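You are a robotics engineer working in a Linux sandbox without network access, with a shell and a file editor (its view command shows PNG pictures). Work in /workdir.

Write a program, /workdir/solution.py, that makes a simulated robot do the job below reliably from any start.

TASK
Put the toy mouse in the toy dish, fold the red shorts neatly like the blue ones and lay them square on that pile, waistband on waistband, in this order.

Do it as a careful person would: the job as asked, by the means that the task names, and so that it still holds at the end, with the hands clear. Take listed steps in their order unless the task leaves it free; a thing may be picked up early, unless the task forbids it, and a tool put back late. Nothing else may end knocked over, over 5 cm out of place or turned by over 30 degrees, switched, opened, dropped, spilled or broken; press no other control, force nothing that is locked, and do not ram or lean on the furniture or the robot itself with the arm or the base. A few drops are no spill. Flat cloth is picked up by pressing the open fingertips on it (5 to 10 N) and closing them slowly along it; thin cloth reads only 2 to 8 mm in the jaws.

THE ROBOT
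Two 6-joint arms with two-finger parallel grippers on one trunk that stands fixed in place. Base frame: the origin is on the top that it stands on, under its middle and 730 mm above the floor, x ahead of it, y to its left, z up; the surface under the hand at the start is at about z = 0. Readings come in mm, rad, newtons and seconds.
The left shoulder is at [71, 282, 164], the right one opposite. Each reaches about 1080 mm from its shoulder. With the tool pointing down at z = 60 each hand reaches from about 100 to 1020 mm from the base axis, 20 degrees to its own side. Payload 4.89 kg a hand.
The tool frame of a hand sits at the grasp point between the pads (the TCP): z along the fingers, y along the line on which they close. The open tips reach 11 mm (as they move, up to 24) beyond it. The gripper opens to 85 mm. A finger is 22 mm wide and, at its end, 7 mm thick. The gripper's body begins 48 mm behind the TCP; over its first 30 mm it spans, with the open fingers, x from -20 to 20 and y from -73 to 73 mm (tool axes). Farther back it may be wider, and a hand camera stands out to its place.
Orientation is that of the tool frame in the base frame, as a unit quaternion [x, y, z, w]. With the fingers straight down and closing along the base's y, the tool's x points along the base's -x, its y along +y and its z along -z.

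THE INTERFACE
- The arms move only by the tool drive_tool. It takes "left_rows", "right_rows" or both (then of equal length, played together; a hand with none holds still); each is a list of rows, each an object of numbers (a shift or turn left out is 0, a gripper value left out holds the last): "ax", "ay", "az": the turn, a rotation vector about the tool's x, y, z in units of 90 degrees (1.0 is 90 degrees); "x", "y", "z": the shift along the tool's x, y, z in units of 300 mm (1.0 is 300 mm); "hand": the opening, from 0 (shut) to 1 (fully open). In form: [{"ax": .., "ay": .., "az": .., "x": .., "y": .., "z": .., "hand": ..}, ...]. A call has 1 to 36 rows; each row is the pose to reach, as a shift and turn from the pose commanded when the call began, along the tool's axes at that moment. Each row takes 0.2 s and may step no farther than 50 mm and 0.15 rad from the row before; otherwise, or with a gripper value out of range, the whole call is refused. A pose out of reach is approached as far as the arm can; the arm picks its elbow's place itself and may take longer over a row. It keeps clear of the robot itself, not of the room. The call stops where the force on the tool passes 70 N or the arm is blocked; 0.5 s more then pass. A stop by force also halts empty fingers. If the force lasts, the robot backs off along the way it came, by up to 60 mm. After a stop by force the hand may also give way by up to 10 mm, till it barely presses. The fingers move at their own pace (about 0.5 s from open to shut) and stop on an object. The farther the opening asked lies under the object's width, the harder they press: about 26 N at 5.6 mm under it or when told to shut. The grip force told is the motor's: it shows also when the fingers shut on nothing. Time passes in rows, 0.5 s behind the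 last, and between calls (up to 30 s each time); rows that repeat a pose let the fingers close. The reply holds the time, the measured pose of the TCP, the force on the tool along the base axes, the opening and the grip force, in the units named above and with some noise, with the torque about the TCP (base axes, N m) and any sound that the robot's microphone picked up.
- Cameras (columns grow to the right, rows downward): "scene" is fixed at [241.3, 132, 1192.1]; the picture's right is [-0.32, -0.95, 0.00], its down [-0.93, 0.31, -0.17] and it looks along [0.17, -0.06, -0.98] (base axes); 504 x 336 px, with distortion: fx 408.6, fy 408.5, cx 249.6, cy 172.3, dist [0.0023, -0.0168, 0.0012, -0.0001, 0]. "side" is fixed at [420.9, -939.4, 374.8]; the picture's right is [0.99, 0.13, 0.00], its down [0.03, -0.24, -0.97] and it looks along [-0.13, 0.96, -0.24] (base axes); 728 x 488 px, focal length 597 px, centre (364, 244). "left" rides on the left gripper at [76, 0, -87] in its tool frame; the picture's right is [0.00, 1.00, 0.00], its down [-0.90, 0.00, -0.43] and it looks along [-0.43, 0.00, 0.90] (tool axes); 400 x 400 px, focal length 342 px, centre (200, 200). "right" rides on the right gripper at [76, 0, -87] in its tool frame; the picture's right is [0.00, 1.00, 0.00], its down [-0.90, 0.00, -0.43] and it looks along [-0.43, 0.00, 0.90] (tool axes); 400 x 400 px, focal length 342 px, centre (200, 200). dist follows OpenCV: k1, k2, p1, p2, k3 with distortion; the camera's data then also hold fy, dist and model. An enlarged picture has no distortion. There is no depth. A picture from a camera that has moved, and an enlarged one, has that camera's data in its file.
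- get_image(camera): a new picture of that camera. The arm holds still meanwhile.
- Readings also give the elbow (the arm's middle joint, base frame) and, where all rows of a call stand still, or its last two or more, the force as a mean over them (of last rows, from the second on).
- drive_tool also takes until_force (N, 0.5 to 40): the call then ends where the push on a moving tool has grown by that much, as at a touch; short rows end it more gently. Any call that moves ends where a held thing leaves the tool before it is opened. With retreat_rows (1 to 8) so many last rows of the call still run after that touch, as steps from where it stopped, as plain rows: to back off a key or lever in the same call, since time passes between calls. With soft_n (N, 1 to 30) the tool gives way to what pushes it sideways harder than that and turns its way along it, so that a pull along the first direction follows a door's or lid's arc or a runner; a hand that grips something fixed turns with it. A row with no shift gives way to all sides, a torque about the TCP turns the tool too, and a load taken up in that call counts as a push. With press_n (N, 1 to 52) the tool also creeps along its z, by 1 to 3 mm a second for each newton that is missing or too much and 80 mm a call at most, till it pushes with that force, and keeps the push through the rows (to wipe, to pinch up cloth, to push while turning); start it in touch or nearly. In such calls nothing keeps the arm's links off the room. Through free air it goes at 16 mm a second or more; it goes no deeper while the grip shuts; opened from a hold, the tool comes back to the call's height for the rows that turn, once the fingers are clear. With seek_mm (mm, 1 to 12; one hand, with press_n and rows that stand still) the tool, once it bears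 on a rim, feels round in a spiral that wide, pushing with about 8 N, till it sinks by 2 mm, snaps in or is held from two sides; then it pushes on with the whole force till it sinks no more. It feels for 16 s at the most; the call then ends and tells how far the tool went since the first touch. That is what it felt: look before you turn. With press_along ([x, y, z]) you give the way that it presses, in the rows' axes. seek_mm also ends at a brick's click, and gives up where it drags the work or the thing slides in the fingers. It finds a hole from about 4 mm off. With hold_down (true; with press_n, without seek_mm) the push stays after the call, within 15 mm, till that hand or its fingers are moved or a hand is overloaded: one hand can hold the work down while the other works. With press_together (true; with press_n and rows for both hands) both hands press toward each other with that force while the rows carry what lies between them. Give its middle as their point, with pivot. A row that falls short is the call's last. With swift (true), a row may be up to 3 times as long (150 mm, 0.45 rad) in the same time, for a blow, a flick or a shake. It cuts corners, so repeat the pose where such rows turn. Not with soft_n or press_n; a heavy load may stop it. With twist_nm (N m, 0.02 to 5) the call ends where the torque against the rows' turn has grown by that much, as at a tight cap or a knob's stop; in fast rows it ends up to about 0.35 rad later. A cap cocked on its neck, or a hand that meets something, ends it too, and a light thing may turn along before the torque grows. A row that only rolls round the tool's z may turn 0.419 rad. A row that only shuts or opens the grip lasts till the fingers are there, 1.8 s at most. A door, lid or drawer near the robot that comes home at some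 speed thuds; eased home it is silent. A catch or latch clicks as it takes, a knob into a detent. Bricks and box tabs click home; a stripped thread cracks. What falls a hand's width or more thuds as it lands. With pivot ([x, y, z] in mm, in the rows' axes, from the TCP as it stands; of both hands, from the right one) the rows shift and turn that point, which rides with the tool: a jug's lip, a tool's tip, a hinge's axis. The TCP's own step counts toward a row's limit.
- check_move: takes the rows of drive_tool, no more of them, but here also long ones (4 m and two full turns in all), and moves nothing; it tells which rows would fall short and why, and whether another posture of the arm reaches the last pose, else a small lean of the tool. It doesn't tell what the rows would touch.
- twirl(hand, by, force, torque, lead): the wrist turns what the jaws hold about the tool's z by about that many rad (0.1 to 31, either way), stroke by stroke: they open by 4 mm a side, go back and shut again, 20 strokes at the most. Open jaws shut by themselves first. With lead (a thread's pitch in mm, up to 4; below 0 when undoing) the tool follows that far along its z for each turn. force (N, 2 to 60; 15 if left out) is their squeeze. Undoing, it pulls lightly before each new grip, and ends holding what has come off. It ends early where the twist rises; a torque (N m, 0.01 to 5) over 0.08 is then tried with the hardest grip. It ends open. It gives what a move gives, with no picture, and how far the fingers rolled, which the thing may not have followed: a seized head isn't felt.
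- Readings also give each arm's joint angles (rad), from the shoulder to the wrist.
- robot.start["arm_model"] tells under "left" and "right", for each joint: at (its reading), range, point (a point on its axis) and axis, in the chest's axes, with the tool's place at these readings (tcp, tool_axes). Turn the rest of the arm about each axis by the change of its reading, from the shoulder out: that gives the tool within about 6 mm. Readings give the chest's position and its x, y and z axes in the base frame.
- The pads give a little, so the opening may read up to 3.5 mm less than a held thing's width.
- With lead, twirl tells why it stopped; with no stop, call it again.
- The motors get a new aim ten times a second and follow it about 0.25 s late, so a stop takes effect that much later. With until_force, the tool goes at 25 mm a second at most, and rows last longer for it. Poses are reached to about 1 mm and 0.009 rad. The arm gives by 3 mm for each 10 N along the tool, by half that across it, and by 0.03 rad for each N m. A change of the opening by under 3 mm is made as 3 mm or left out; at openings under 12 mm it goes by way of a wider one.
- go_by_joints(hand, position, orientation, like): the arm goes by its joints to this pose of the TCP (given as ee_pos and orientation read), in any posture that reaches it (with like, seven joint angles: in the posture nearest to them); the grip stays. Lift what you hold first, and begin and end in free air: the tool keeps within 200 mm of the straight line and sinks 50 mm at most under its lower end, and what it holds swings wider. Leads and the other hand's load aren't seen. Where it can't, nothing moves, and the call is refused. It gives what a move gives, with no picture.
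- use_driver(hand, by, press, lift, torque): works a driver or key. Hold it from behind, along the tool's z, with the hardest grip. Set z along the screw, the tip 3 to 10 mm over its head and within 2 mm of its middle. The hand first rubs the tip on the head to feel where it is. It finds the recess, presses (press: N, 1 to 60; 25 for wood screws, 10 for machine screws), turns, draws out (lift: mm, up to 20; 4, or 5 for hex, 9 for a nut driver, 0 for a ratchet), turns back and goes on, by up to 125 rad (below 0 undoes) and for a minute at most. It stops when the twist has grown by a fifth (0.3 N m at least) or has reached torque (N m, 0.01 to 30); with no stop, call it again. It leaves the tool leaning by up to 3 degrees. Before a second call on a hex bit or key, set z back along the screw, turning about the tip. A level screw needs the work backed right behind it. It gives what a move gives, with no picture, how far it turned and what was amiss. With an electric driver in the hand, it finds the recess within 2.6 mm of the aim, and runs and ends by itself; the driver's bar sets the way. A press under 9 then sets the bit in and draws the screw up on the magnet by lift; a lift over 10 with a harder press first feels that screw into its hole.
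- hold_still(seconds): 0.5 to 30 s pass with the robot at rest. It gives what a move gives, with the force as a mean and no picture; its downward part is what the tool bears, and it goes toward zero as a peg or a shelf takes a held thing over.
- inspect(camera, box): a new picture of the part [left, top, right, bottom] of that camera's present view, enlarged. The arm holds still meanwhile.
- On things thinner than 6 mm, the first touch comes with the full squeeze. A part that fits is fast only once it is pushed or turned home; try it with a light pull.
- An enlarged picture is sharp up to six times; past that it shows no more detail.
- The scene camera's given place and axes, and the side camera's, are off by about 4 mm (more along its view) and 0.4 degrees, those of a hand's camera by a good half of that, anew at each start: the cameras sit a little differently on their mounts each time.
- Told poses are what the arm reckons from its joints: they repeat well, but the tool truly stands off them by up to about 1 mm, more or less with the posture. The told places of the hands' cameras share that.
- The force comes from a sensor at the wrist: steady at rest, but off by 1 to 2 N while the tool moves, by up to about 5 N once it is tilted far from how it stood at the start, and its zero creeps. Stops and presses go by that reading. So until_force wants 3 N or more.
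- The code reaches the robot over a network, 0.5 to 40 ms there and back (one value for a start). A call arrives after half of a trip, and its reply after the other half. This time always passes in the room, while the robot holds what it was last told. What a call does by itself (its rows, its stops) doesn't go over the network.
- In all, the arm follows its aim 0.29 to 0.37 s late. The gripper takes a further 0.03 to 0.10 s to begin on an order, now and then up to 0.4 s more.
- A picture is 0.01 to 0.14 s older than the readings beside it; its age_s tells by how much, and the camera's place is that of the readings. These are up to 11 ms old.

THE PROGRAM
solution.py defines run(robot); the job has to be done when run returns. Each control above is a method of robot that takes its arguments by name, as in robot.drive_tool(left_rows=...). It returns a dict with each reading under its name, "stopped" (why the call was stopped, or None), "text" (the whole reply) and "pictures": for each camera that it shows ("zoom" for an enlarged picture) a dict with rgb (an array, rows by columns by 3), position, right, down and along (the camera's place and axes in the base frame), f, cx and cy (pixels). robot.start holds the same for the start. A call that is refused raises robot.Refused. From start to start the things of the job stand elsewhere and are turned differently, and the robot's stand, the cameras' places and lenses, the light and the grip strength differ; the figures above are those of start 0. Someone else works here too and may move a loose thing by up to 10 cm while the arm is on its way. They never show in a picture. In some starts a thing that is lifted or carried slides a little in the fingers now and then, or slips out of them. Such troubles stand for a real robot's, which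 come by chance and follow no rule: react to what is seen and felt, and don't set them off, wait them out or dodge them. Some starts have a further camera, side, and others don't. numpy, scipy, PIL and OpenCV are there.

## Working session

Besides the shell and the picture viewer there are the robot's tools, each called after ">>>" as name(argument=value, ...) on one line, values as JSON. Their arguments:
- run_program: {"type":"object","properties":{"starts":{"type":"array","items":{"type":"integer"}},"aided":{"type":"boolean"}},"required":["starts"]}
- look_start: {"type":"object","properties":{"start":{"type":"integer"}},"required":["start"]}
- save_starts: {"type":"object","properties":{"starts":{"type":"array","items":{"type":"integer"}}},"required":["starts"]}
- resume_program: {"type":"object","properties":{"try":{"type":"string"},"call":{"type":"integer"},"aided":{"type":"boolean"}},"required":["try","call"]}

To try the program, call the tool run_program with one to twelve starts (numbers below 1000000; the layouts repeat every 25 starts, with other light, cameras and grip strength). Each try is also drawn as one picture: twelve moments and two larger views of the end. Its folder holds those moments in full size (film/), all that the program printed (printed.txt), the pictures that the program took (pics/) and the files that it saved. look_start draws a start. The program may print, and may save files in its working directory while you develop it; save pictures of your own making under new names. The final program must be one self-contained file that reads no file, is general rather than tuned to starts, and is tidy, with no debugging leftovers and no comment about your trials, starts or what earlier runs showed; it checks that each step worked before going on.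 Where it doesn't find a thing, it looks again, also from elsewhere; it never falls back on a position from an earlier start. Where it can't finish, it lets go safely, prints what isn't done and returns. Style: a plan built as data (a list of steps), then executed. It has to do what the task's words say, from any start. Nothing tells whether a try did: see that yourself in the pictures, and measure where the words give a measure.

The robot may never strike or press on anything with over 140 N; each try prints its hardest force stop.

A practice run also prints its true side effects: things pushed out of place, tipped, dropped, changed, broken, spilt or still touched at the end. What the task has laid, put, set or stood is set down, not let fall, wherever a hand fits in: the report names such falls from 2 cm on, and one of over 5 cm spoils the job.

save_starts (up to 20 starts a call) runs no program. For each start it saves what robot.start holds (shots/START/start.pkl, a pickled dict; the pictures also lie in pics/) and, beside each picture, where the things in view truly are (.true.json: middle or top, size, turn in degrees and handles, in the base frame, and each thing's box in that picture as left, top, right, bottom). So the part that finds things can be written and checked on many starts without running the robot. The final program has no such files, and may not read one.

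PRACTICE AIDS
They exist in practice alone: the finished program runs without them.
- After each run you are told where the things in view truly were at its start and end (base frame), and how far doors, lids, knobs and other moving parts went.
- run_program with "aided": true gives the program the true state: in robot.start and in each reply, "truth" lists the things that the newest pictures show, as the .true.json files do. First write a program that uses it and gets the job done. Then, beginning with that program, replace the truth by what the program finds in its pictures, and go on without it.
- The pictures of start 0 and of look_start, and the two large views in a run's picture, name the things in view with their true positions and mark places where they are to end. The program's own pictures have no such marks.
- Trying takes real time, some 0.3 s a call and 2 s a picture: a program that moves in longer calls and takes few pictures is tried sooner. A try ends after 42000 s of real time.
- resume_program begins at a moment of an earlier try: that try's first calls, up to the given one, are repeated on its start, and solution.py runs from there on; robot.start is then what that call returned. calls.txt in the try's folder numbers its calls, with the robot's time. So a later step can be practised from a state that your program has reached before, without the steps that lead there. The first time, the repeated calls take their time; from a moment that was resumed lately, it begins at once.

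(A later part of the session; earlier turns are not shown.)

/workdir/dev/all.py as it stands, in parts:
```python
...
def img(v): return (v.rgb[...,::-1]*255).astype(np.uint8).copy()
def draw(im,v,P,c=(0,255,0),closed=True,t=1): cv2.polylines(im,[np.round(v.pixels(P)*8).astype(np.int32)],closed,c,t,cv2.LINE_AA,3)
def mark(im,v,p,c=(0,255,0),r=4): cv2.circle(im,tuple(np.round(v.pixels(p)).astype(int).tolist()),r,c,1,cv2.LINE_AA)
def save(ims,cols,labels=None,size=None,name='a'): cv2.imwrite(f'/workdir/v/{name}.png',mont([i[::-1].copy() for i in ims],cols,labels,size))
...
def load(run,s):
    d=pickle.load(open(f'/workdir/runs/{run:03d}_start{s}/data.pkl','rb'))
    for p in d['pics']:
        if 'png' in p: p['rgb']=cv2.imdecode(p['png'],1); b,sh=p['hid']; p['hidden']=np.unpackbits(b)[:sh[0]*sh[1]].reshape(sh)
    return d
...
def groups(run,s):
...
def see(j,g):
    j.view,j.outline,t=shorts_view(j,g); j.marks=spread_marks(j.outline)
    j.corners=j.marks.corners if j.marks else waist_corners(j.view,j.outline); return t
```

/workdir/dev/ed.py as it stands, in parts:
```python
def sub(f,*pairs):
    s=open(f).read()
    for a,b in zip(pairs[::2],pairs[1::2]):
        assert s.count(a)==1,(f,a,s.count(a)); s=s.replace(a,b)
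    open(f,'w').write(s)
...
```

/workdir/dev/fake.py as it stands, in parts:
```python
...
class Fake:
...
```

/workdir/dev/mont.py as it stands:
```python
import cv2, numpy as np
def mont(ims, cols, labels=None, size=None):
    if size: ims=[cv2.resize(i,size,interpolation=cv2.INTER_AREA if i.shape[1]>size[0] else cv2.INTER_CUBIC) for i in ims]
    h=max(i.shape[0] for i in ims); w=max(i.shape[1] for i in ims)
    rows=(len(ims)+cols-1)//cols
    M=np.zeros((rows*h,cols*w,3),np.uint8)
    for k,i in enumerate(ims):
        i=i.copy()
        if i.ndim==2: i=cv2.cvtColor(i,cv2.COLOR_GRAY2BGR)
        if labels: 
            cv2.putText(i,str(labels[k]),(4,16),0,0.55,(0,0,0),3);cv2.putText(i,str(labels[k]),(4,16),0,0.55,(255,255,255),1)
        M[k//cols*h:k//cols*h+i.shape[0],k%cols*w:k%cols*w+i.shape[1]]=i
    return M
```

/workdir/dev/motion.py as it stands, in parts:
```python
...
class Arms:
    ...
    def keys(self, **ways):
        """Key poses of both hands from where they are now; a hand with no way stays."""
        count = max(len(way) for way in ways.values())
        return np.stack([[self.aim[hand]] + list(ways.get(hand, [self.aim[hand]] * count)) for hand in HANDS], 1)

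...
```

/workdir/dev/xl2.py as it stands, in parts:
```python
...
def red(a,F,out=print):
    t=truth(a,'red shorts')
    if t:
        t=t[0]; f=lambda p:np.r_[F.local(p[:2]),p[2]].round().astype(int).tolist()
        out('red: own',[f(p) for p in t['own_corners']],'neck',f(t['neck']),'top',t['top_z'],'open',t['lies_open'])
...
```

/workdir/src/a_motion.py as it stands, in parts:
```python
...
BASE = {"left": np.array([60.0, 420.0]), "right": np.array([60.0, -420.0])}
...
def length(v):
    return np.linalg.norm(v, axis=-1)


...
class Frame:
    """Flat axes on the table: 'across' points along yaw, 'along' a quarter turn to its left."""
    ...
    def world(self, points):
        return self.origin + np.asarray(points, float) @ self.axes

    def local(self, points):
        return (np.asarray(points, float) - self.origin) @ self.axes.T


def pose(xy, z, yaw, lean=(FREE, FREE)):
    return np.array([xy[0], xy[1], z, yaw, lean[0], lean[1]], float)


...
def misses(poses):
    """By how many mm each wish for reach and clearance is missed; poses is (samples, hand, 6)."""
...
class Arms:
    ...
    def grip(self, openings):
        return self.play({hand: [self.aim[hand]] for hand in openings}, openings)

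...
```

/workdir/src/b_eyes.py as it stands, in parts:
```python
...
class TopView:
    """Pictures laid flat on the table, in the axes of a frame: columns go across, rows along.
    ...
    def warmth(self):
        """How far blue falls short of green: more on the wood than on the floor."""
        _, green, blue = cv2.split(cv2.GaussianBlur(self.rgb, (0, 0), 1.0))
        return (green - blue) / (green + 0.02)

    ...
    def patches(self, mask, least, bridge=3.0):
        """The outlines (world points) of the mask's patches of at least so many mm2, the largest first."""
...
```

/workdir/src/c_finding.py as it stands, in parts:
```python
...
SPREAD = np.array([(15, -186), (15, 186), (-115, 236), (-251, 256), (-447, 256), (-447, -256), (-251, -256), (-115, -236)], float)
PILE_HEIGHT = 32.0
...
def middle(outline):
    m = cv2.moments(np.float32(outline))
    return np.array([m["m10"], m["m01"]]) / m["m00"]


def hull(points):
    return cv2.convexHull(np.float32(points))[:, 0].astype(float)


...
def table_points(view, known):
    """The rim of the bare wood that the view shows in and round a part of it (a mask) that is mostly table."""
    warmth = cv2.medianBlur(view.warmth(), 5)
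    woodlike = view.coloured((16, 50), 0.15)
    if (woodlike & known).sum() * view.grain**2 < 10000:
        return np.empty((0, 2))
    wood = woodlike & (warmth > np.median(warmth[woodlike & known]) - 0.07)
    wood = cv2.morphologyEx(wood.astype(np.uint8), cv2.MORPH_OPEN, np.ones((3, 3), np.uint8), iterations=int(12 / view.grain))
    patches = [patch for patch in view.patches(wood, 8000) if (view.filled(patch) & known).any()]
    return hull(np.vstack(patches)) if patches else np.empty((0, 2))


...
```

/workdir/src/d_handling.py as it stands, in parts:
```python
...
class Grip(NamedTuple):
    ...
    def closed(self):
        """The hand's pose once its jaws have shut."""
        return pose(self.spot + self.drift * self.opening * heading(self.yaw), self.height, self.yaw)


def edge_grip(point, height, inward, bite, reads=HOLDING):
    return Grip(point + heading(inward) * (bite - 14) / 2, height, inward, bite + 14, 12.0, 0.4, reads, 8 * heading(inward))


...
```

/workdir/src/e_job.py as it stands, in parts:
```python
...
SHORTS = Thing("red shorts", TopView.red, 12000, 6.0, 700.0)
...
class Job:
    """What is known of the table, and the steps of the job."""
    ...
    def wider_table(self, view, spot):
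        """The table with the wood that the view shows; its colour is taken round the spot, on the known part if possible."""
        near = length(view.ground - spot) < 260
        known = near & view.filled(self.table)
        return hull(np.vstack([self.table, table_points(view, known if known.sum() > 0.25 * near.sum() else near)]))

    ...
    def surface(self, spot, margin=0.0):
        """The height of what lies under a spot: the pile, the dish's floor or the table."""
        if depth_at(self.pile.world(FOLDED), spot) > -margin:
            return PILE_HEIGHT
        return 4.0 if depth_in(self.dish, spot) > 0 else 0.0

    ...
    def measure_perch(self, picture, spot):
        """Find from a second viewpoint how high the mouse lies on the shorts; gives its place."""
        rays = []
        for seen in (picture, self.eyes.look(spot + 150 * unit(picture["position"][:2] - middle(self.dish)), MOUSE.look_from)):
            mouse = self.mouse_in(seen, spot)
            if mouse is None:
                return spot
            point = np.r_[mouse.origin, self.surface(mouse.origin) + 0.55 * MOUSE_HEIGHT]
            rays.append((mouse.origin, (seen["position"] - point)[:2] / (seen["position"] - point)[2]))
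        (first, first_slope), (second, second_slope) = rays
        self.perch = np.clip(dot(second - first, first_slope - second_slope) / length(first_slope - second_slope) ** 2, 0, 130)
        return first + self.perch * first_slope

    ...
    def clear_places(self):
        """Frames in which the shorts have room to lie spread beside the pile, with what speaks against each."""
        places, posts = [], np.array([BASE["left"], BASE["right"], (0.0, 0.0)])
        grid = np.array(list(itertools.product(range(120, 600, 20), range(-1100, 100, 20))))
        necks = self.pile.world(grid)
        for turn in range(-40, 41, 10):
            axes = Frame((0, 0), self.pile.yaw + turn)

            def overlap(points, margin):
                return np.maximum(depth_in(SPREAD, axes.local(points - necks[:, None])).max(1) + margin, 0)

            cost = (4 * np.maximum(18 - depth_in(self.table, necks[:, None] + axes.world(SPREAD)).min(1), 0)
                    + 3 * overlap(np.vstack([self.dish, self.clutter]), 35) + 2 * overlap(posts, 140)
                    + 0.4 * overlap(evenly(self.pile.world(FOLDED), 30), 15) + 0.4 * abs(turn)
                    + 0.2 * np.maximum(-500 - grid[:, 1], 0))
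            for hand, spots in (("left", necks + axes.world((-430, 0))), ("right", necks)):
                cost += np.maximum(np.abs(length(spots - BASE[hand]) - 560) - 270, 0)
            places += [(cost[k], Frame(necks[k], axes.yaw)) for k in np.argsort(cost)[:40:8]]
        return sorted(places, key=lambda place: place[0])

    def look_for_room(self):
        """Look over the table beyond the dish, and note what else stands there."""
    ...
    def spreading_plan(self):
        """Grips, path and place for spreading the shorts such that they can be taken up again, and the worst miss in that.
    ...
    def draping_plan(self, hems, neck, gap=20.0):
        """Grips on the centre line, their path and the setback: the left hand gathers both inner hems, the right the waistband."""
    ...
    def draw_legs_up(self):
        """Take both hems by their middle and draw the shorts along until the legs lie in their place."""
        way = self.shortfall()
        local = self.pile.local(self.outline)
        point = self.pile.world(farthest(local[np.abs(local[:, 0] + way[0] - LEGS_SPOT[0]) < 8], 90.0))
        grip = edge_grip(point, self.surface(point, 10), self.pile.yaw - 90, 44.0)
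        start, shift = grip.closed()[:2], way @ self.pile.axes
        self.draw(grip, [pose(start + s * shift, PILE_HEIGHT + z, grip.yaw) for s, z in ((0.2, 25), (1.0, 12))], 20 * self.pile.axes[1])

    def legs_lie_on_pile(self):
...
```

```bash
cd /workdir && ls dev && cat dev/full.sh dev/res.sh dev/ed.py dev/all.py && cat dev/last.py dev/s21d.py && ls runs | tail -20
```

```text
all.py
b1.py
cal.py
chk.py
drp.py
dry.py
drym.py
ed.py
fake.py
full.sh
geo.py
kin.py
last.py
lay.py
lay2.py
lg.sh
lib.py
mont.py
motion.py
neck.py
outl.py
pinches.py
plc.py
rect.py
res.sh
rh.sh
rs.sh
rsm.py
s21.py
s21b.py
s21c.py
s21d.py
samples.pkl
show.py
tags.py
tbl.py
turn.py
turn1.py
views.py
vw.py
x.sh
xl.py
xl2.py
xl3.py
xl4.py
#!/bin/bash
cat /workdir/src/[a-y]_*.py /workdir/dev/xl3.py /workdir/dev/xl2.py /workdir/dev/xl4.py > /workdir/solution.py
[ -n "$1" ] && cat - >> /workdir/solution.py
mkdir -p /tmp/smoke; cd /tmp/smoke; python3 -c "
import sys,runpy;sys.path.insert(0,'/workdir/dev')
from fake import Fake
runpy.run_path('/workdir/solution.py')['run'](Fake(4))" 2>&1 | tail -5 | cut -c1-300
python3 -m pyflakes /workdir/solution.py 2>/dev/null | grep -i undefined
date
#!/bin/bash
# res.sh RUN START <<'E' def exp(j,a): ... E
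{ python3 /workdir/dev/rsm.py $1 $2; cat; cat <<'F'
def body(j,a):
    restore(j); out=traced(j); tell_release(j); j.last_seen[PILE]=j.pile.world((150,130)); j.last_seen[SHORTS]=j.pile.world((150,0)); j.last_seen[DISH]=middle(j.dish)
    try: exp(j,a)
    finally: finish(j,out)
F
} | /workdir/dev/full.sh x | tail -2
def sub(f,*pairs):
    s=open(f).read()
    for a,b in zip(pairs[::2],pairs[1::2]):
        assert s.count(a)==1,(f,a,s.count(a)); s=s.replace(a,b)
    open(f,'w').write(s)
def cut(f,a,b,new):
    s=open(f).read(); i=s.index(a); k=s.index(b,i) if b else len(s); open(f,'w').write(s[:i]+new+s[k:])
import sys,glob,pickle,json,os
sys.path.insert(0,'/workdir/dev')
from mont import *
from geo import loadpic
from lay2 import L
from fake import Fake
exec(''.join(open(f).read() for f in sorted(glob.glob('/workdir/src/[a-y]_*.py'))))
np.set_printoptions(precision=1, suppress=True, linewidth=160)
def img(v): return (v.rgb[...,::-1]*255).astype(np.uint8).copy()
def draw(im,v,P,c=(0,255,0),closed=True,t=1): cv2.polylines(im,[np.round(v.pixels(P)*8).astype(np.int32)],closed,c,t,cv2.LINE_AA,3)
def mark(im,v,p,c=(0,255,0),r=4): cv2.circle(im,tuple(np.round(v.pixels(p)).astype(int).tolist()),r,c,1,cv2.LINE_AA)
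def save(ims,cols,labels=None,size=None,name='a'): cv2.imwrite(f'/workdir/v/{name}.png',mont([i[::-1].copy() for i in ims],cols,labels,size))
def PF(s): return Frame(L[s]['o'],L[s]['yaw'])
def load(run,s):
    d=pickle.load(open(f'/workdir/runs/{run:03d}_start{s}/data.pkl','rb'))
    for p in d['pics']:
        if 'png' in p: p['rgb']=cv2.imdecode(p['png'],1); b,sh=p['hid']; p['hidden']=np.unpackbits(b)[:sh[0]*sh[1]].reshape(sh)
    return d
def CF(s):
    "the heap's corner frame in a layout"
    a=np.array([(110,-107),(212,-25),(150,60),(15,-4)],float); b=L[s]['own'][:,:2]
    m=(a-a.mean(0)).T@(b-b.mean(0)); yaw=bearing((m[0,0]+m[1,1],m[0,1]-m[1,0]))
    return Frame(b.mean(0)-Frame((0,0),yaw).world(a.mean(0)),yaw)
def stub(s):
    j=Job(Fake(s)); l=L[s]; j.arms.travel({h:Arms.rest(h) for h in HANDS})
    fs=[f for f in sorted(glob.glob(f'/workdir/runs/*_start{s}/data.pkl'))[::-1] if int(f.split('/')[3][:3])>=24]
    if fs: j.table=pickle.load(open(fs[0],'rb'))['table']
    j.pile=PF(s); j.dish=Frame(l['dish'],l['dyaw']).world([(-75,-55),(75,-55),(75,55),(-75,55)])
    return j
def views(run,s):
    d=load(run,s); j=Job.__new__(Job); j.pile=Frame(*d['pile']); j.dish=d['dish']; j.table=d['table']; groups=[]
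    for p in d['pics']:
        if 'look_at_shorts' not in p['by']: continue
        if 'judge' not in p['by']: groups.append([p])
        elif p['f']>400: groups[-1].insert(0,p)
        else: groups[-1].append(p)
    return j,groups
def starts(run): return sorted(int(f.split('start')[1]) for f in glob.glob(f'/workdir/runs/{run:03d}_start*'))
def shorts_view(j,g):
    t=[p['truth'] for p in g if p['truth']]; t=t[0] if t else None
    v=TopView(g,Frame(j.pile.world((150,-450)),0),1000,j.relief,4); o=v.patches(v.red(),0)[0]; c=middle(hull(o))
    v=TopView(g,Frame(c,0),length(o-c).max()+105,j.relief,1.0)
    return v,smooth(v.patches(v.red(),0)[0],2.0),t
STEPS=('uncover','open_up','spread_by','spread','close_legs','drape','draw_legs_up','turn_waist','square_up','let_go')
def groups(run,s):
    "job, and a list of [step before, pictures of the look, pictures in the next step]"
    d=load(run,s); j=Job.__new__(Job); j.pile=Frame(*d['pile']); j.dish=d['dish']; j.table=d['table']; G=[]; step='heap'; fresh=True
    for p in d['pics']:
        if 'look_at_shorts' not in p['by']:
            k=[k for k in STEPS if k in p['by']]
            if k and G: step=k[0]; fresh=True; G[-1][2].append(p)
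        elif 'judge' not in p['by']:
            if fresh: G.append([step,[p],[]])
            else: G[-1][1]=[p]
            fresh=False
        elif p['f']>400: G[-1][1].insert(0,p)
        else: G[-1][1].append(p)
    return j,G
def see(j,g):
    j.view,j.outline,t=shorts_view(j,g); j.marks=spread_marks(j.outline)
    j.corners=j.marks.corners if j.marks else waist_corners(j.view,j.outline); return t
# last.py cols RUN_START.. : the last look of each of these tries
exec(open('/workdir/dev/all.py').read())
cols=int(sys.argv[1]); px=int(os.environ.get('PX',min(360,1800//cols))); ims=[];lab=[]
for a in sys.argv[2:]:
    for f in sorted(glob.glob('/workdir/runs/%03d_start%s'%(int(a.split(':')[0]),a.split(':')[1] if ':' in a else '*'))):
        run,s=map(int,f.split('/')[-1].split('_start')); d=load(run,s); j=Job.__new__(Job); j.pile=Frame(*d['pile']); G=[]
        for p in d['pics']:
            if 'look_at_shorts' not in p['by']: continue
            if 'judge' not in p['by']: G.append([p])
            elif p['f']>400: G[-1].insert(0,p)
            else: G[-1].append(p)
        for n,g in list(enumerate(G))[int(os.environ.get('FROM',-1)):]:
            t=see(j,g); o=j.pile.local(j.outline); o=np.vstack([o,[(0,0),(317,278)]]) if (depth_in([(0,0),(317,0),(317,278),(0,278)],o)>50).any() else o
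            c=(o.min(0)+o.max(0))/2; half=np.ptp(o,axis=0).max()/2+15
            v=TopView(g,Frame(j.pile.world(c),j.pile.yaw-90),half,j.relief,2*half/px); im=img(v); im[~v.seen]//=2
            draw(im,v,j.pile.world([(0,0),(317,0),(317,278),(0,278)]),(255,255,255))
            for q in j.corners: draw(im,v,[q.point+25*q.inward,q.point,q.point+50*q.edge],(0,255,255),False)
            if t:
                for q in t['own_corners']: mark(im,v,q[:2],r=3)
                mark(im,v,t['neck'][:2],(255,255,0),3)
            ims.append(im); lab.append(f"{run}/{s}:{n}")
save(ims,cols,lab,(px,px))
if os.environ.get('TAGS'):
    ims=ims[-1:];lab=lab[-1:]
    for p in d['pics']:
        if 'tag' in p: ims.append(p['rgb'][::-1,:,::-1][:,:]); lab.append(p['tag'])
    save(ims,cols,lab,(px,px))
exec(open('/workdir/dev/all.py').read())
run=int(sys.argv[1]); s=int(sys.argv[2])
d=load(run,s); j=Job(Fake(21)); P=j.pile=Frame(*d['pile']); j.dish=d['dish']; j.table=d['table']
p=[p for p in d['pics'] if 'look_for_room' in p['by']][0]; j.eyes.look=lambda *a:p; j.look_for_room()
k,G=groups(run,s); see(k,G[1][1]); j.corners=k.corners
v=TopView([p],Frame(P.world((30,-950)),P.yaw-90),480,0.0,1.1); im=img(v); im[~v.seen]//=3
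draw(im,v,j.table); draw(im,v,j.dish,(0,255,255))
for q in j.clutter: mark(im,v,q,(0,0,255),2)
for b in (BASE['left'],BASE['right'],(0,0)): mark(im,v,np.array(b,float),(0,0,255),40)
for c,F in j.clear_places()[:8]: print('%.0f'%c,P.local(F.origin),round(F.yaw-P.yaw))
g,path,F,m=j.spreading_plan(); print('chosen',P.local(F.origin),F.yaw-P.yaw,m); draw(im,v,F.world(SPREAD),(255,0,0))
see(k,G[2][1]); draw(im,v,k.outline,(255,255,255))
save([im],1)
039_start6
040_start6
041_start10
041_start17
041_start2
041_start30
041_start33
041_start37
041_start44
041_start45
041_start48
041_start49
041_start6
041_start7
042_start7
043_start7
044_start21
045_start21
046_start21
047_start21
```

```bash
cd /workdir && cat runs/047_start21/printed.txt | cut -c1-220 | tail -90
```

```text
Stopped: it did not work to draw the legs up onto the pile.
Not done: fold the red shorts onto the pile.
move_m open_u (l2.9) spread (l4.3 r3.6) close_ (l3.2) drape (l4.0 r7.6) (r5.0) draw_l (l2.5) draw_l (l2.9)
L21 r 4..318 w -293..186 t310
real 934 s
```

```bash
cd /workdir && cat dev/xl3.py dev/xl2.py dev/xl4.py dev/rsm.py; ls runs/047_start21; cat runs/047_start21/log* | cut -c1-200 | grep -n -i -E "room|spread" | head -40
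```

```text
# ---- traced real run
_real_run=run

# ---- experiment helpers
import time,pickle,sys
np.set_printoptions(precision=1, suppress=True, linewidth=200)
A=lambda *a: np.array(a,float)
T0=time.time(); D={}; LOG=open('log.txt','w')
def log(*a): print(*a,file=LOG,flush=True)
def truth(a,name): return [t for t in a.readings.get('truth',[]) if t['name']==name]
def red(a,F,out=print):
    t=truth(a,'red shorts')
    if t:
        t=t[0]; f=lambda p:np.r_[F.local(p[:2]),p[2]].round().astype(int).tolist()
        out('red: own',[f(p) for p in t['own_corners']],'neck',f(t['neck']),'top',t['top_z'],'open',t['lies_open'])
def variant(robot):
    p=robot.start.get('pictures') or {}
    return {'scene':1,'zoom':2,'side':3}.get(next(iter(p),None),0)
def keep(name,obj):
    for p in obj['pics']: p['png']=cv2.imencode('.webp',p.pop('rgb'),[cv2.IMWRITE_WEBP_QUALITY,101])[1]
    pickle.dump(obj,open(name+'.pkl','wb'))
def watch(j):
    "log every call, keep every picture"
    a=j.arms; note=a.note; D['pics']=[]; D['job']={}; n=[0]
    def noted(r):
        note(r); n[0]+=1; f=sys._getframe(1); names=[]
        while f and f.f_code.co_name!='run': names.append(f.f_code.co_name); f=f.f_back
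        names=[x for x in names if x not in('play','follow','move','<lambda>')]
        log(n[0],'t%.1f(%d)'%(a.readings['time_s'],time.time()-T0),'<'.join(names[:3]),(r.get('stopped') or '')[:60],*[f"| {h[0]} {a.measured(h).round().astype(int).tolist()} F{a.force(h)} o{a.opening(h)}" for h in HANDS])
        if 'short' in r.get('text',''): log('TEXT',r['text'][:300].replace('\n',' '))
        return r
    a.note=noted
    for name in('picture','enlarged'):
        def wrapped(*args,fn=getattr(j.eyes,name)):
            p=fn(*args); f=sys._getframe(1); names=[]
            while f and f.f_code.co_name!='run': names.append(f.f_code.co_name); f=f.f_back
            t=truth(a,'red shorts')
            D['pics'].append(dict({k:v for k,v in p.items() if k!='hidden'},hid=(np.packbits(p['hidden']),p['hidden'].shape),call=n[0],by=names,truth=t[0] if t else None))
            if j.pile: red(a,j.pile,log)
            return p
        setattr(j.eyes,name,wrapped)
def done(j):
    D.update(pile=j.pile and (j.pile.origin,j.pile.yaw),dish=j.dish,table=j.table); keep('data',D)
    print('real %d s'%(time.time()-T0))
def run(robot):
    import traceback
    j=Job(robot); watch(j)
    try: body(j,j.arms)
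    except Exception as t:
        log(traceback.format_exc()); print('FAILED',repr(t)[:150],[f.name for f in traceback.extract_tb(t.__traceback__)][2:])
    done(j)
def mouse(j):
    j.survey()
    for k in range(4):
        if j.mouse_is_in_dish(): break
        try: j.move_mouse()
        except Trouble as t: print('trouble',t)
ORIGINS=np.array([[569, 349], [509, 372], [419, 344], [515, 484], [204, 228], [212, 402], [528, 333], [537, 326], [391, 193], [257, 248], [340, 263], [536, 417], [521, 448], [498, 372], [466, 410], [430, 400], [388, 332], [505, 467], [258, 190], [411, 224], [481, 509], [311, 807], [320, 178], [414, 193], [339, 188]])
def layout(j): return int(np.argmin(length(ORIGINS-j.pile.origin)))
def report(j,tag):
    t=truth(j.arms,'red shorts')
    if t:
        t=t[0]; f=lambda p:'%d,%d'%tuple(j.pile.local(p[:2]))
        print(tag,'own',*[f(p) for p in t['own_corners']],'neck',f(t['neck']),'top %d open %.2f'%(t['top_z'],t['lies_open']))
def tell_release(j):
    rel=j.pincher.release; a=j.arms
    def release(h,*k,**kk): log('RELEASE',h,[a.opening(x) for x in HANDS],'span %.0f'%length(a.aim['left'][:2]-a.aim['right'][:2])); rel(h,*k,**kk)
    j.pincher.release=release
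def shot(j,tag,cam,target=None,half=120):
    p=j.eyes.picture(cam)
    if target is not None: p=j.eyes.enlarged(p,np.array(target[:2]),half)
    D['pics'][-1]['tag']=tag
def traced(j):
    out=[]
    def wrap_step(st):
        def act(job):
            out.append(st.act.__name__[:6]); log('STEP',st.act.__name__); st.act(job)
        return st._replace(act=act)
    PLAN[:]=[t._replace(steps=[wrap_step(s) for s in t.steps]) for t in PLAN]
    pinch=j.pincher.pinch
    def pinched(grips,posed):
        pinch(grips,posed); out.append('('+' '.join('%s%.1f'%(h[0],j.arms.opening(h)) for h in grips)+')')
    j.pincher.pinch=pinched
    carry=j.pincher.carry
    def carried(path,first,last,held,**k):
        try: carry(path,first,last,held,**k)
        finally:
            if len(held)==2: out.append('[%.1f %.1f]'%tuple(j.arms.opening(h) for h in held))
    j.pincher.carry=carried
    return out
def finish(j,out):
    print(*out)
    if j.outline is not None:
        o=j.pile.local(j.outline); print('L%d r %d..%d w %d..%d t%d'%(layout(j),o[:,0].min(),o[:,0].max(),o[:,1].min(),o[:,1].max(),j.arms.readings['time_s']))
def body(j,a):
    global Job
    out=traced(j); tell_release(j); keepjob=Job
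    Job_=Job
    class Job(Job_):
        def __new__(c,robot): return j
    try: _real_run(a.robot)
    finally: finish(j,out)
# rsm.py RUN START : prints python that restores the job's knowledge
exec(open('/workdir/dev/all.py').read())
d=load(int(sys.argv[1]),int(sys.argv[2]))
print("def restore(j):\n    j.pile=Frame(%s,%.2f); j.dish=np.array(%s); j.table=np.array(%s)"%(np.round(d['pile'][0],1).tolist(),d['pile'][1],d['dish'].round(1).tolist(),d['table'].round(1).tolist()))
calls.txt
data.pkl
film
film.png
log.txt
pics
printed.txt
solution.py
61:STEP spread
62:48 t95.2(169) travel<look<look_for_room  | l [433, 635, 358, 135, 0, 0] F[-0.2 -0.3  0.4] o85.3 | r [537, -174, 569, 10, -4, 25] F[-0.9  0.9  0.8] o85.3
63:49 t96.0(169) grip<look<look_for_room  | l [433, 635, 358, 135, 0, 0] F[-0.3  0.   0.4] o85.3 | r [537, -174, 569, 10, -4, 25] F[-0.4  0.6  0.8] o85.3
66:51 t125.8(212) travel<take<spread  | l [294, 643, 108, 91, -10, 2] F[0.  0.8 0.1] o42.5 | r [285, 508, 114, -151, -24, 23] F[-0.5  0.5  1.1] o41.8
67:52 t127.5(220) approach<take<spread  | l [294, 643, 2, 91, -1, 0] F[-0.9 -1.3  7.8] o42.8 | r [284, 509, 14, -151, -20, 27] F[-1.   0.4  2.2] o41.8
77:60 t141.4(346) hang_and_lay<spread<act  | l [243, 518, 538, 174, -2, 0] F[ 0.   0.7 -1.1] o4.3 | r [223, 344, 537, 174, -13, 30] F[-0.8  1.3 -0.5] o3.2
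79:62 t152.6(430) hang_and_lay<spread<act  | l [537, 72, 56, 172, 0, 1] F[-1.3 -6.   0.3] o4.3 | r [496, -225, 63, 173, -2, 0] F[ 0.8  8.1 -0.2] o3.2
80:63 t153.7(439) hang_and_lay<spread<act  | l [592, 65, 16, 172, 0, 1] F[-1.5 -6.2  1.5] o4.3 | r [550, -233, 22, 173, -2, 0] F[0.  7.8 0.7] o3.2
```

```bash
cd /workdir && time python3 dev/s21d.py 47 21
```

```text
206 [  140. -1040.] -30
220 [  160. -1020.] -20
256 [  120. -1020.] -20
263 [  320. -1000.] -10
268 [  220. -1040.] -30
272 [ 300. -960.] 0
285 [  120. -1060.] -40
286 [  260. -1020.] -20
chosen [  140. -1040.] -30.0 8.672353751428233
real	0m7.555s
user	0m13.179s
sys	0m0.228s
```

```bash
cd /workdir && cat > dev/s21e.py <<'E'
exec(open('/workdir/dev/all.py').read())
run=int(sys.argv[1]); s=int(sys.argv[2])
d=load(run,s); j=Job(Fake(21)); P=j.pile=Frame(*d['pile']); j.dish=d['dish']
print(P.origin,P.yaw,P.local([(571,-84)]))
# replay table
T=[]
for p in d['pics']:
    if 'look_for_room' in p['by']: room=p; break
    if p['camera']=='scene':
        view=TopView([p], Frame((450, 100), 0), 900, 10.0, 3.0)
        for heap in view.patches(view.red(), SHORTS.least / 4)[:1]:
            j.table = hull(np.vstack([j.table, heap, table_points(view, length(view.ground - middle(heap)) < 260)]))
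    elif 'seek' in p['by'] and 'judge' not in p['by']:
        spot=(p['position']-np.array(p['along'])*p['position'][2]/p['along'][2])[:2]
        view=TopView([p],Frame(spot,0),400,20.); j.table=j.wider_table(view,spot)
T.append(j.table.copy())
j.eyes.look=lambda *a:room; j.look_for_room(); T.append(j.table.copy())
k,G=groups(run,s); see(k,G[1][1]); j.corners=k.corners
v=TopView([room],Frame(P.world((30,-850)),P.yaw-90),600,0.0,1.3); im=img(v); im[~v.seen]//=3
draw(im,v,T[0],(0,128,0));draw(im,v,T[1]);draw(im,v,d['table'],(255,0,255)); draw(im,v,j.dish,(0,255,255))
for q in j.clutter: mark(im,v,q,(0,0,255),2)
for b in (BASE['left'],BASE['right'],(0,0)): mark(im,v,np.array(b,float),(0,0,255),40)
for c,F in j.clear_places()[:14]: print('%.0f'%c,P.local(F.origin),round(F.yaw-P.yaw))
g,path,F,m=j.spreading_plan(); print('chosen',P.local(F.origin),F.yaw-P.yaw,m); draw(im,v,F.world(SPREAD),(255,0,0))
see(k,G[2][1]); draw(im,v,k.outline,(255,255,255))
save([im],1)
E
python3 dev/s21e.py 47 21
```

```text
[312.4 806.8] 2.3700808791875025 [[ 221.5 -900.7]]
319 [ 260. -300.] -40
341 [ 220. -260.] -40
344 [ 340. -320.] -10
351 [ 200. -280.] -40
367 [ 200. -320.] -40
383 [ 260. -240.] -40
386 [ 360. -280.] 0
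388 [ 280. -240.] -30
397 [ 340. -340.] -10
407 [ 160. -840.] 10
409 [ 220. -900.] -10
414 [ 340. -240.] 0
417 [ 200. -940.] -20
418 [ 220. -240.] -30
chosen [ 220. -900.] -10.0 8.552728429499865
```

View /workdir/v/a.png

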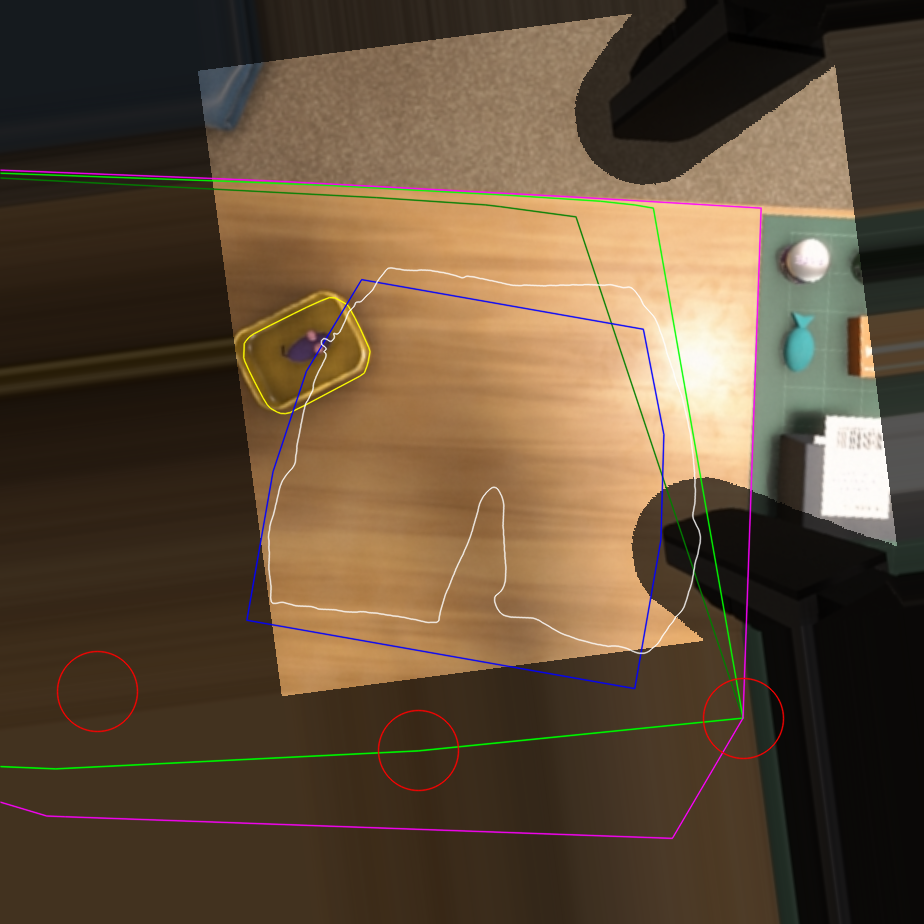

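```bash
cd /workdir && python3 - <<'E'
import sys; sys.path.insert(0,'dev')
from ed import *
sub('src/c_finding.py',
"""    wood = woodlike & (warmth > np.median(warmth[woodlike & known]) - 0.07)
""",
"""    glare = view.seen & (view.value > max(0.9, np.median(view.value[woodlike & known]) + 0.12))
    wood = woodlike & (warmth > np.median(warmth[woodlike & known]) - 0.07) | glare
""")
sub('src/e_job.py',
"+ 3 * overlap(np.vstack([self.dish, self.clutter]), 35)","+ 5 * overlap(np.vstack([self.dish, self.clutter]), 35)",
"""        grip = edge_grip(point, self.surface(point, 10), self.pile.yaw - 90, 44.0)
        start, shift = grip.closed()[:2], way @ self.pile.axes
        self.draw(grip, [pose(start + s * shift, PILE_HEIGHT + z, grip.yaw) for s, z in ((0.2, 25), (1.0, 12))], 20 * self.pile.axes[1])
""",
"""        grip = edge_grip(point, self.surface(point, 10), self.pile.yaw - 90, 56.0)
        ends = np.array([grip.closed()[:2], point + (way - (0, 5)) @ self.pile.axes])
        self.draw(grip, [pose((0.8, 0.2) @ ends, PILE_HEIGHT + 25, grip.yaw), pose(ends[1], PILE_HEIGHT + 12, grip.yaw)],
                  20 * self.pile.axes[1])
""")
E
python3 dev/s21e.py 47 21; cat dev/tbl.py; sed -n '100,200p' runs/047_start21/log.txt | cut -c1-170 | grep -E "STEP|grip<look"
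```

```text
[312.4 806.8] 2.3700808791875025 [[ 221.5 -900.7]]
290 [  200. -1040.] -20
307 [  320. -1040.] -10
313 [  200. -1060.] -30
319 [ 260. -300.] -40
325 [  280. -1000.] 0
341 [ 220. -260.] -40
347 [  280. -1020.] -10
351 [ 200. -280.] -40
357 [ 260. -980.] 0
360 [  280. -1040.] -10
367 [  180. -1020.] -20
367 [ 200. -320.] -40
372 [ 220. -980.] 0
375 [  260. -1000.] -10
chosen [  200. -1040.] -20.0 8.351112793761473
exec(open('/workdir/dev/all.py').read())
for run in map(int,sys.argv[1:]):
  for s in starts(run):
    d=load(run,s); P=Frame(*d['pile']); j=Job(Fake(s%25)); n=0
    for p in d['pics']:
        if 'overview' in p['by'] and n==0:
            view=TopView([p], Frame((450, 100), 0), 900, 10.0, 3.0); n=1
            for heap in view.patches(view.red(), SHORTS.least / 4)[:1]:
                j.table = hull(np.vstack([j.table, heap, table_points(view, length(view.ground - middle(heap)) < 260)]))
        elif 'seek' in p['by'] and 'judge' not in p['by'] and p['camera']!='scene':
            c=np.array(p['position']); a=np.array(p['along']); spot=(c-a*c[2]/a[2])[:2]
            j.table=j.wider_table(TopView([p],Frame(spot,0),0.75*c[2],20.),spot)
    f=lambda t:'%d..%d %d..%d a%d'%(P.local(t)[:,0].min(),P.local(t)[:,0].max(),P.local(t)[:,1].min(),P.local(t)[:,1].max(),area(t)/1e4)
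    print(run,s,'old',f(d['table']),'new',f(j.table))
85 t190.0(530) grip<look<seek  | l [352, -81, 566, -90, 25, 0] F[-0.2 -0.9 -0.9] o85.3 | r [434, -638, 370, 45, 0, 0] F[0.5 0.8 1.6] o32.4
88 t197.8(536) grip<look<judge  | l [431, 636, 356, 135, 0, 0] F[-0.1 -0.3 -0.1] o85.3 | r [240, -275, 514, 90, -26, -1] F[0.  2.1 0.4] o85.3
91 t201.4(539) grip<look<judge  | l [431, 636, 356, 135, 0, 0] F[0.1 0.1 0. ] o85.3 | r [291, 110, 510, 70, -24, 8] F[-0.2  0.7  0.9] o85.3
STEP drape
94 t207.1(544) grip<look<check_pile  | l [468, 937, 423, 70, -24, 8] F[ 0.   0.9 -0.1] o85.3 | r [434, -638, 370, 45, 0, -1] F[0.3 0.9 0.5] o85.3
117 t250.7(791) grip<look<seek  | l [462, 743, 564, -10, 4, 25] F[-0.3  0.  -1. ] o85.3 | r [434, -636, 356, 45, 0, 0] F[0.3 0.9 1.1] o32.4
STEP draw_legs_up
129 t271.9(851) grip<look<seek  | l [438, 634, 566, -90, 26, 0] F[ 0.2 -0.4 -0.2] o85.3 | r [434, -636, 356, 45, 0, 0] F[0.4 1.6 0.7] o32.4
132 t275.4(854) grip<look<seek  | l [438, 783, 565, -90, 26, 0] F[-0.6 -0.7 -0.2] o85.3 | r [434, -636, 356, 45, 0, 0] F[0.1 1.5 0.9] o32.4
135 t279.0(857) grip<look<judge  | l [359, 556, 507, -90, 26, 0] F[-0.2 -0.5  0.1] o85.3 | r [434, -636, 356, 45, 0, 0] F[0.4 1.1 1.1] o32.4
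138 t282.8(859) grip<look<judge  | l [348, 967, 503, -70, 24, 8] F[-0.7 -1.4 -0.1] o85.3 | r [434, -636, 356, 45, 0, 0] F[0.4 1.  0.8] o32.4
STEP draw_legs_up
150 t298.5(921) grip<look<seek  | l [440, 780, 564, -90, 25, 0] F[-0.1 -1.1  0. ] o85.3 | r [434, -636, 356, 45, 0, 0] F[0.5 1.8 0.7] o32.4
153 t302.2(923) grip<look<judge  | l [356, 557, 505, -90, 25, 0] F[-0.1 -0.9  0.3] o85.3 | r [434, -636, 356, 45, 0, 0] F[0.5 1.4 0.9] o32.4
```

View /workdir/v/a.png

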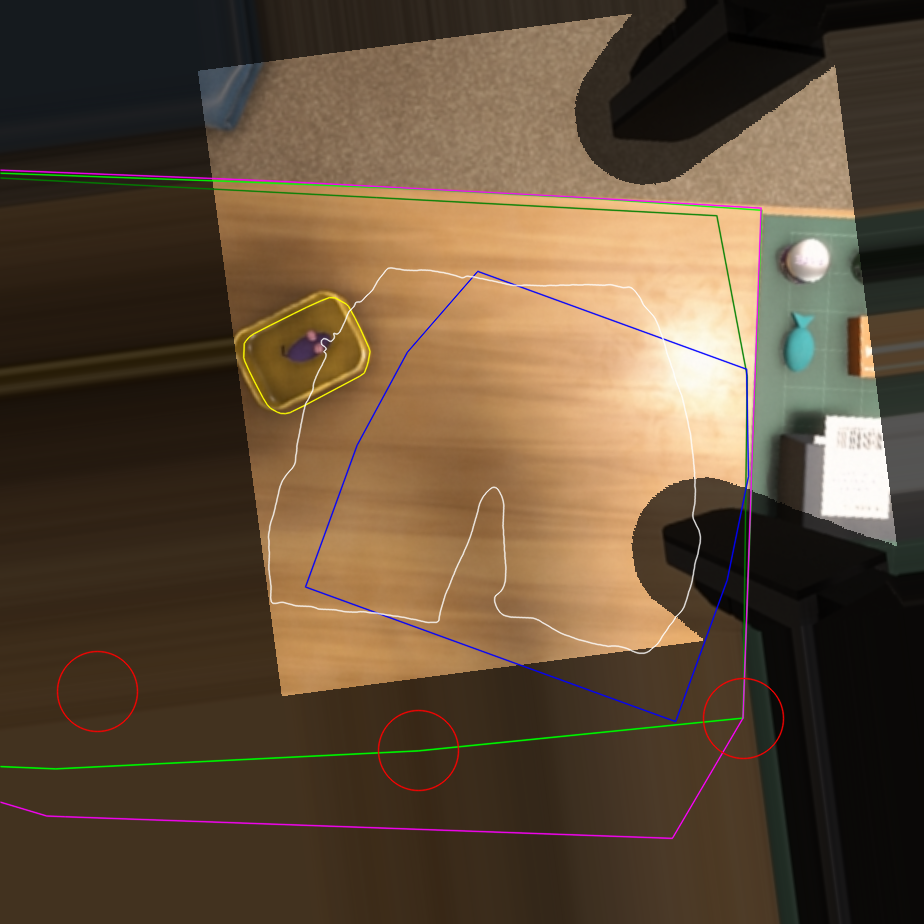

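```bash
cd /workdir && python3 dev/tbl.py 41 38 | cut -c1-120; dev/full.sh
```

```text
41 2 old -486..388 -879..339 a96 new -486..388 -925..335 a98
41 6 old -454..439 -838..344 a81 new -454..465 -954..339 a86
41 7 old -523..397 -876..377 a93 new -523..394 -887..377 a94
41 10 old -404..547 -916..361 a91 new -404..548 -897..356 a90
41 17 old -419..539 -965..366 a98 new -419..531 -1074..366 a102
41 30 old -519..1055 -1137..839 a241 new -492..516 -1120..412 a117
41 33 old -516..434 -803..422 a92 new -512..433 -994..422 a103
41 37 old -382..473 -938..334 a91 new -382..466 -999..332 a94
41 44 old -524..399 -991..358 a93 new -514..393 -1042..357 a96
41 45 old -334..530 -1035..346 a107 new -331..543 -1186..341 a114
41 48 old -565..446 -801..445 a89 new -714..446 -1013..445 a111
41 49 old -484..414 -930..349 a95 new -484..408 -926..344 a94
38 2 old -785..1200 -924..736 a237 new -488..1205 -931..740 a213
38 3 old -390..485 -949..322 a89 new -390..487 -949..322 a88
38 4 old -375..484 -902..342 a89 new -375..476 -906..342 a88
38 6 old -454..447 -841..342 a83 new -454..469 -958..337 a87
38 7 old -523..399 -872..382 a93 new -523..395 -883..382 a94
38 10 old -405..548 -897..358 a93 new -405..549 -901..354 a91
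38 11 old -389..458 -929..359 a88 new -389..458 -929..355 a87
38 13 old -383..485 -849..332 a87 new -379..485 -1089..329 a95
38 15 old -388..477 -856..342 a84 new -379..469 -931..336 a84
38 16 old -468..484 -798..393 a87 new -459..484 -917..392 a90
38 17 old -420..538 -963..367 a98 new -420..530 -1070..367 a102
38 18 old -634..474 -890..392 a104 new -634..476 -918..398 a105
Stopped: the toy dish was not found.
Not done: put the toy mouse in the toy dish.
Not done: fold the red shorts onto the pile.

real 4 s
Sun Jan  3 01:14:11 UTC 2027
```

>>> run_program(starts=[46], aided=true)

```text
start 46: the program ran to its end; ended at 204 s after 121 calls; force stops 0; side effects: none; picture: runs/048_start46/film.png
truly, at the start (base frame, mm): toy mouse middle [503.0, 955.0, 45.0], turned 127.0 degrees; toy dish top [512.0, 166.0, 4.0], turned 119.0 degrees; red shorts middle [368.0, 549.0, 34.0], its own corners (two of the hem, then the upper outer ends) [[414.0, 542.0, 1.0], [395.0, 670.0, 1.0], [292.0, 661.0, 5.0], [276.0, 512.0, 2.0]], the middle of its top edge [342.0, 623.0, 1.0], 18% lying open; toy dish middle [512.0, 166.0, 15.0], turned 119.0 degrees; folded blue shorts middle [462.0, 954.0, 24.0], turned 3.0 degrees; folded blue shorts middle [475.0, 936.0, 8.0], turned 0.0 degrees
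truly, at the end (base frame, mm): toy mouse middle [509.0, 167.0, 17.0], turned -61.0 degrees; toy dish top [512.0, 166.0, 4.0], turned 119.0 degrees; red shorts middle [292.0, -97.0, 8.0], its own corners (two of the hem, then the upper outer ends) [[-2.0, -212.0, 9.0], [145.0, 185.0, 2.0], [522.0, -27.0, 39.0], [430.0, -295.0, 39.0]], the middle of its top edge [397.0, -120.0, 17.0], 80% lying open; label feeder middle [384.0, -510.0, 40.0], turned 90.0 degrees; treat box middle [552.0, -555.0, 18.0], turned 93.0 degrees; toy fish middle [553.0, -465.0, 13.0], turned 175.0 degrees; catnip tin middle [655.0, -555.0, 20.0], turned 90.0 degrees
Could not lay the shorts leg on leg in line with the pile: the arms cannot make that move with the shorts.
Could not lay the shorts leg on leg in line with the pile: the arms cannot make that move with the shorts.
Stopped: it did not work to lay the shorts leg on leg in line with the pile.
Not done: fold the red shorts onto the pile.
move_m open_u (l2.9) spread (l4.3 r2.9) close_ (r4.8) drape drape
L21 r -369..215 w -1140..-594 t204
real 505 s
```

```bash
cd /workdir && FROM=0 PX=420 python3 dev/last.py 4 48:46; cat > dev/s21f.py <<'E'
exec(open('/workdir/dev/all.py').read())
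run=int(sys.argv[1]); s=int(sys.argv[2])
k,G=groups(run,s); j=Job(Fake(21)); j.pile,j.dish,j.table=k.pile,k.dish,k.table
for g in G[2:4]:
    see(j,g[1]); f,h=j.marks.frame,j.marks.hems
    print(g[0],j.pile.local(f.origin),f.yaw-j.pile.yaw,h,j.marks.gap)
    for a in ((f.world((-450,0)),f.origin),(f.world((h[:,0].max(),h[:,1].mean())),f.origin,h[0,1]-h[1,1])):
        gr,p,sb=j.draping_plan(*a); m=misses(p.poses); print(p.miss,sb,np.unravel_index(m.argmax(),m.shape),p.marks,[gr[x].spot for x in gr])
        print(p.keys[1])
E
python3 dev/s21f.py 48 46
```

```text
spread [ 168.4 -984.5] -16.505920526724545 [[-438.3   40.2]
 [-430.5  -22.8]] 8.360473680825217
1.9652431305945584 170.0 (np.int64(21), np.int64(6)) [ 0  2  3  4  8 11 12 15 18 21 23 25 29 31] [array([108.9, -67.5]), array([ 509.6, -167.4])]
[[ 108.9  -67.5    0.    76.    -5.     0.9]
 [ 509.6 -167.4    0.    76.     0.     0. ]]
1.5092851163789192 170.0 (np.int64(23), np.int64(6)) [ 0  2  3  4  8 11 12 15 18 21 23 25 29 31] [array([129.8, -64.3]), array([ 509.7, -167.2])]
[[ 129.8  -64.3    0.    74.8   -0.1    0. ]
 [ 509.7 -167.2    0.    74.8    0.     0. ]]
close_legs [  28.4 -680.5] 62.749287004855155 [[-432.5  -69.2]
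 [-432.5  -69.2]] 10.71923703146943
3.3856464451358477 170.0 (np.int64(2), np.int64(12)) [ 0  2  3  4  8 11 12 16 20 23 26 28 32 34] [array([ 190.2, -258.7]), array([363.1, 116.3])]
[[ 190.2 -258.7    0.   155.2   -0.8  -12.6]
 [ 363.1  116.3    0.   155.2  -11.6  -16.1]]
41.78703244688002 170.0 (np.int64(7), np.int64(13)) [ 0  2  3  4  8 11 12 16 20 23 26 28 32 34] [array([ 256.6, -270.4]), array([364.9, 115.7])]
[[ 256.6 -270.4    0.   164.3    9.8  -10.7]
 [ 364.9  115.7    0.   164.3  -12.3  -12.2]]
```

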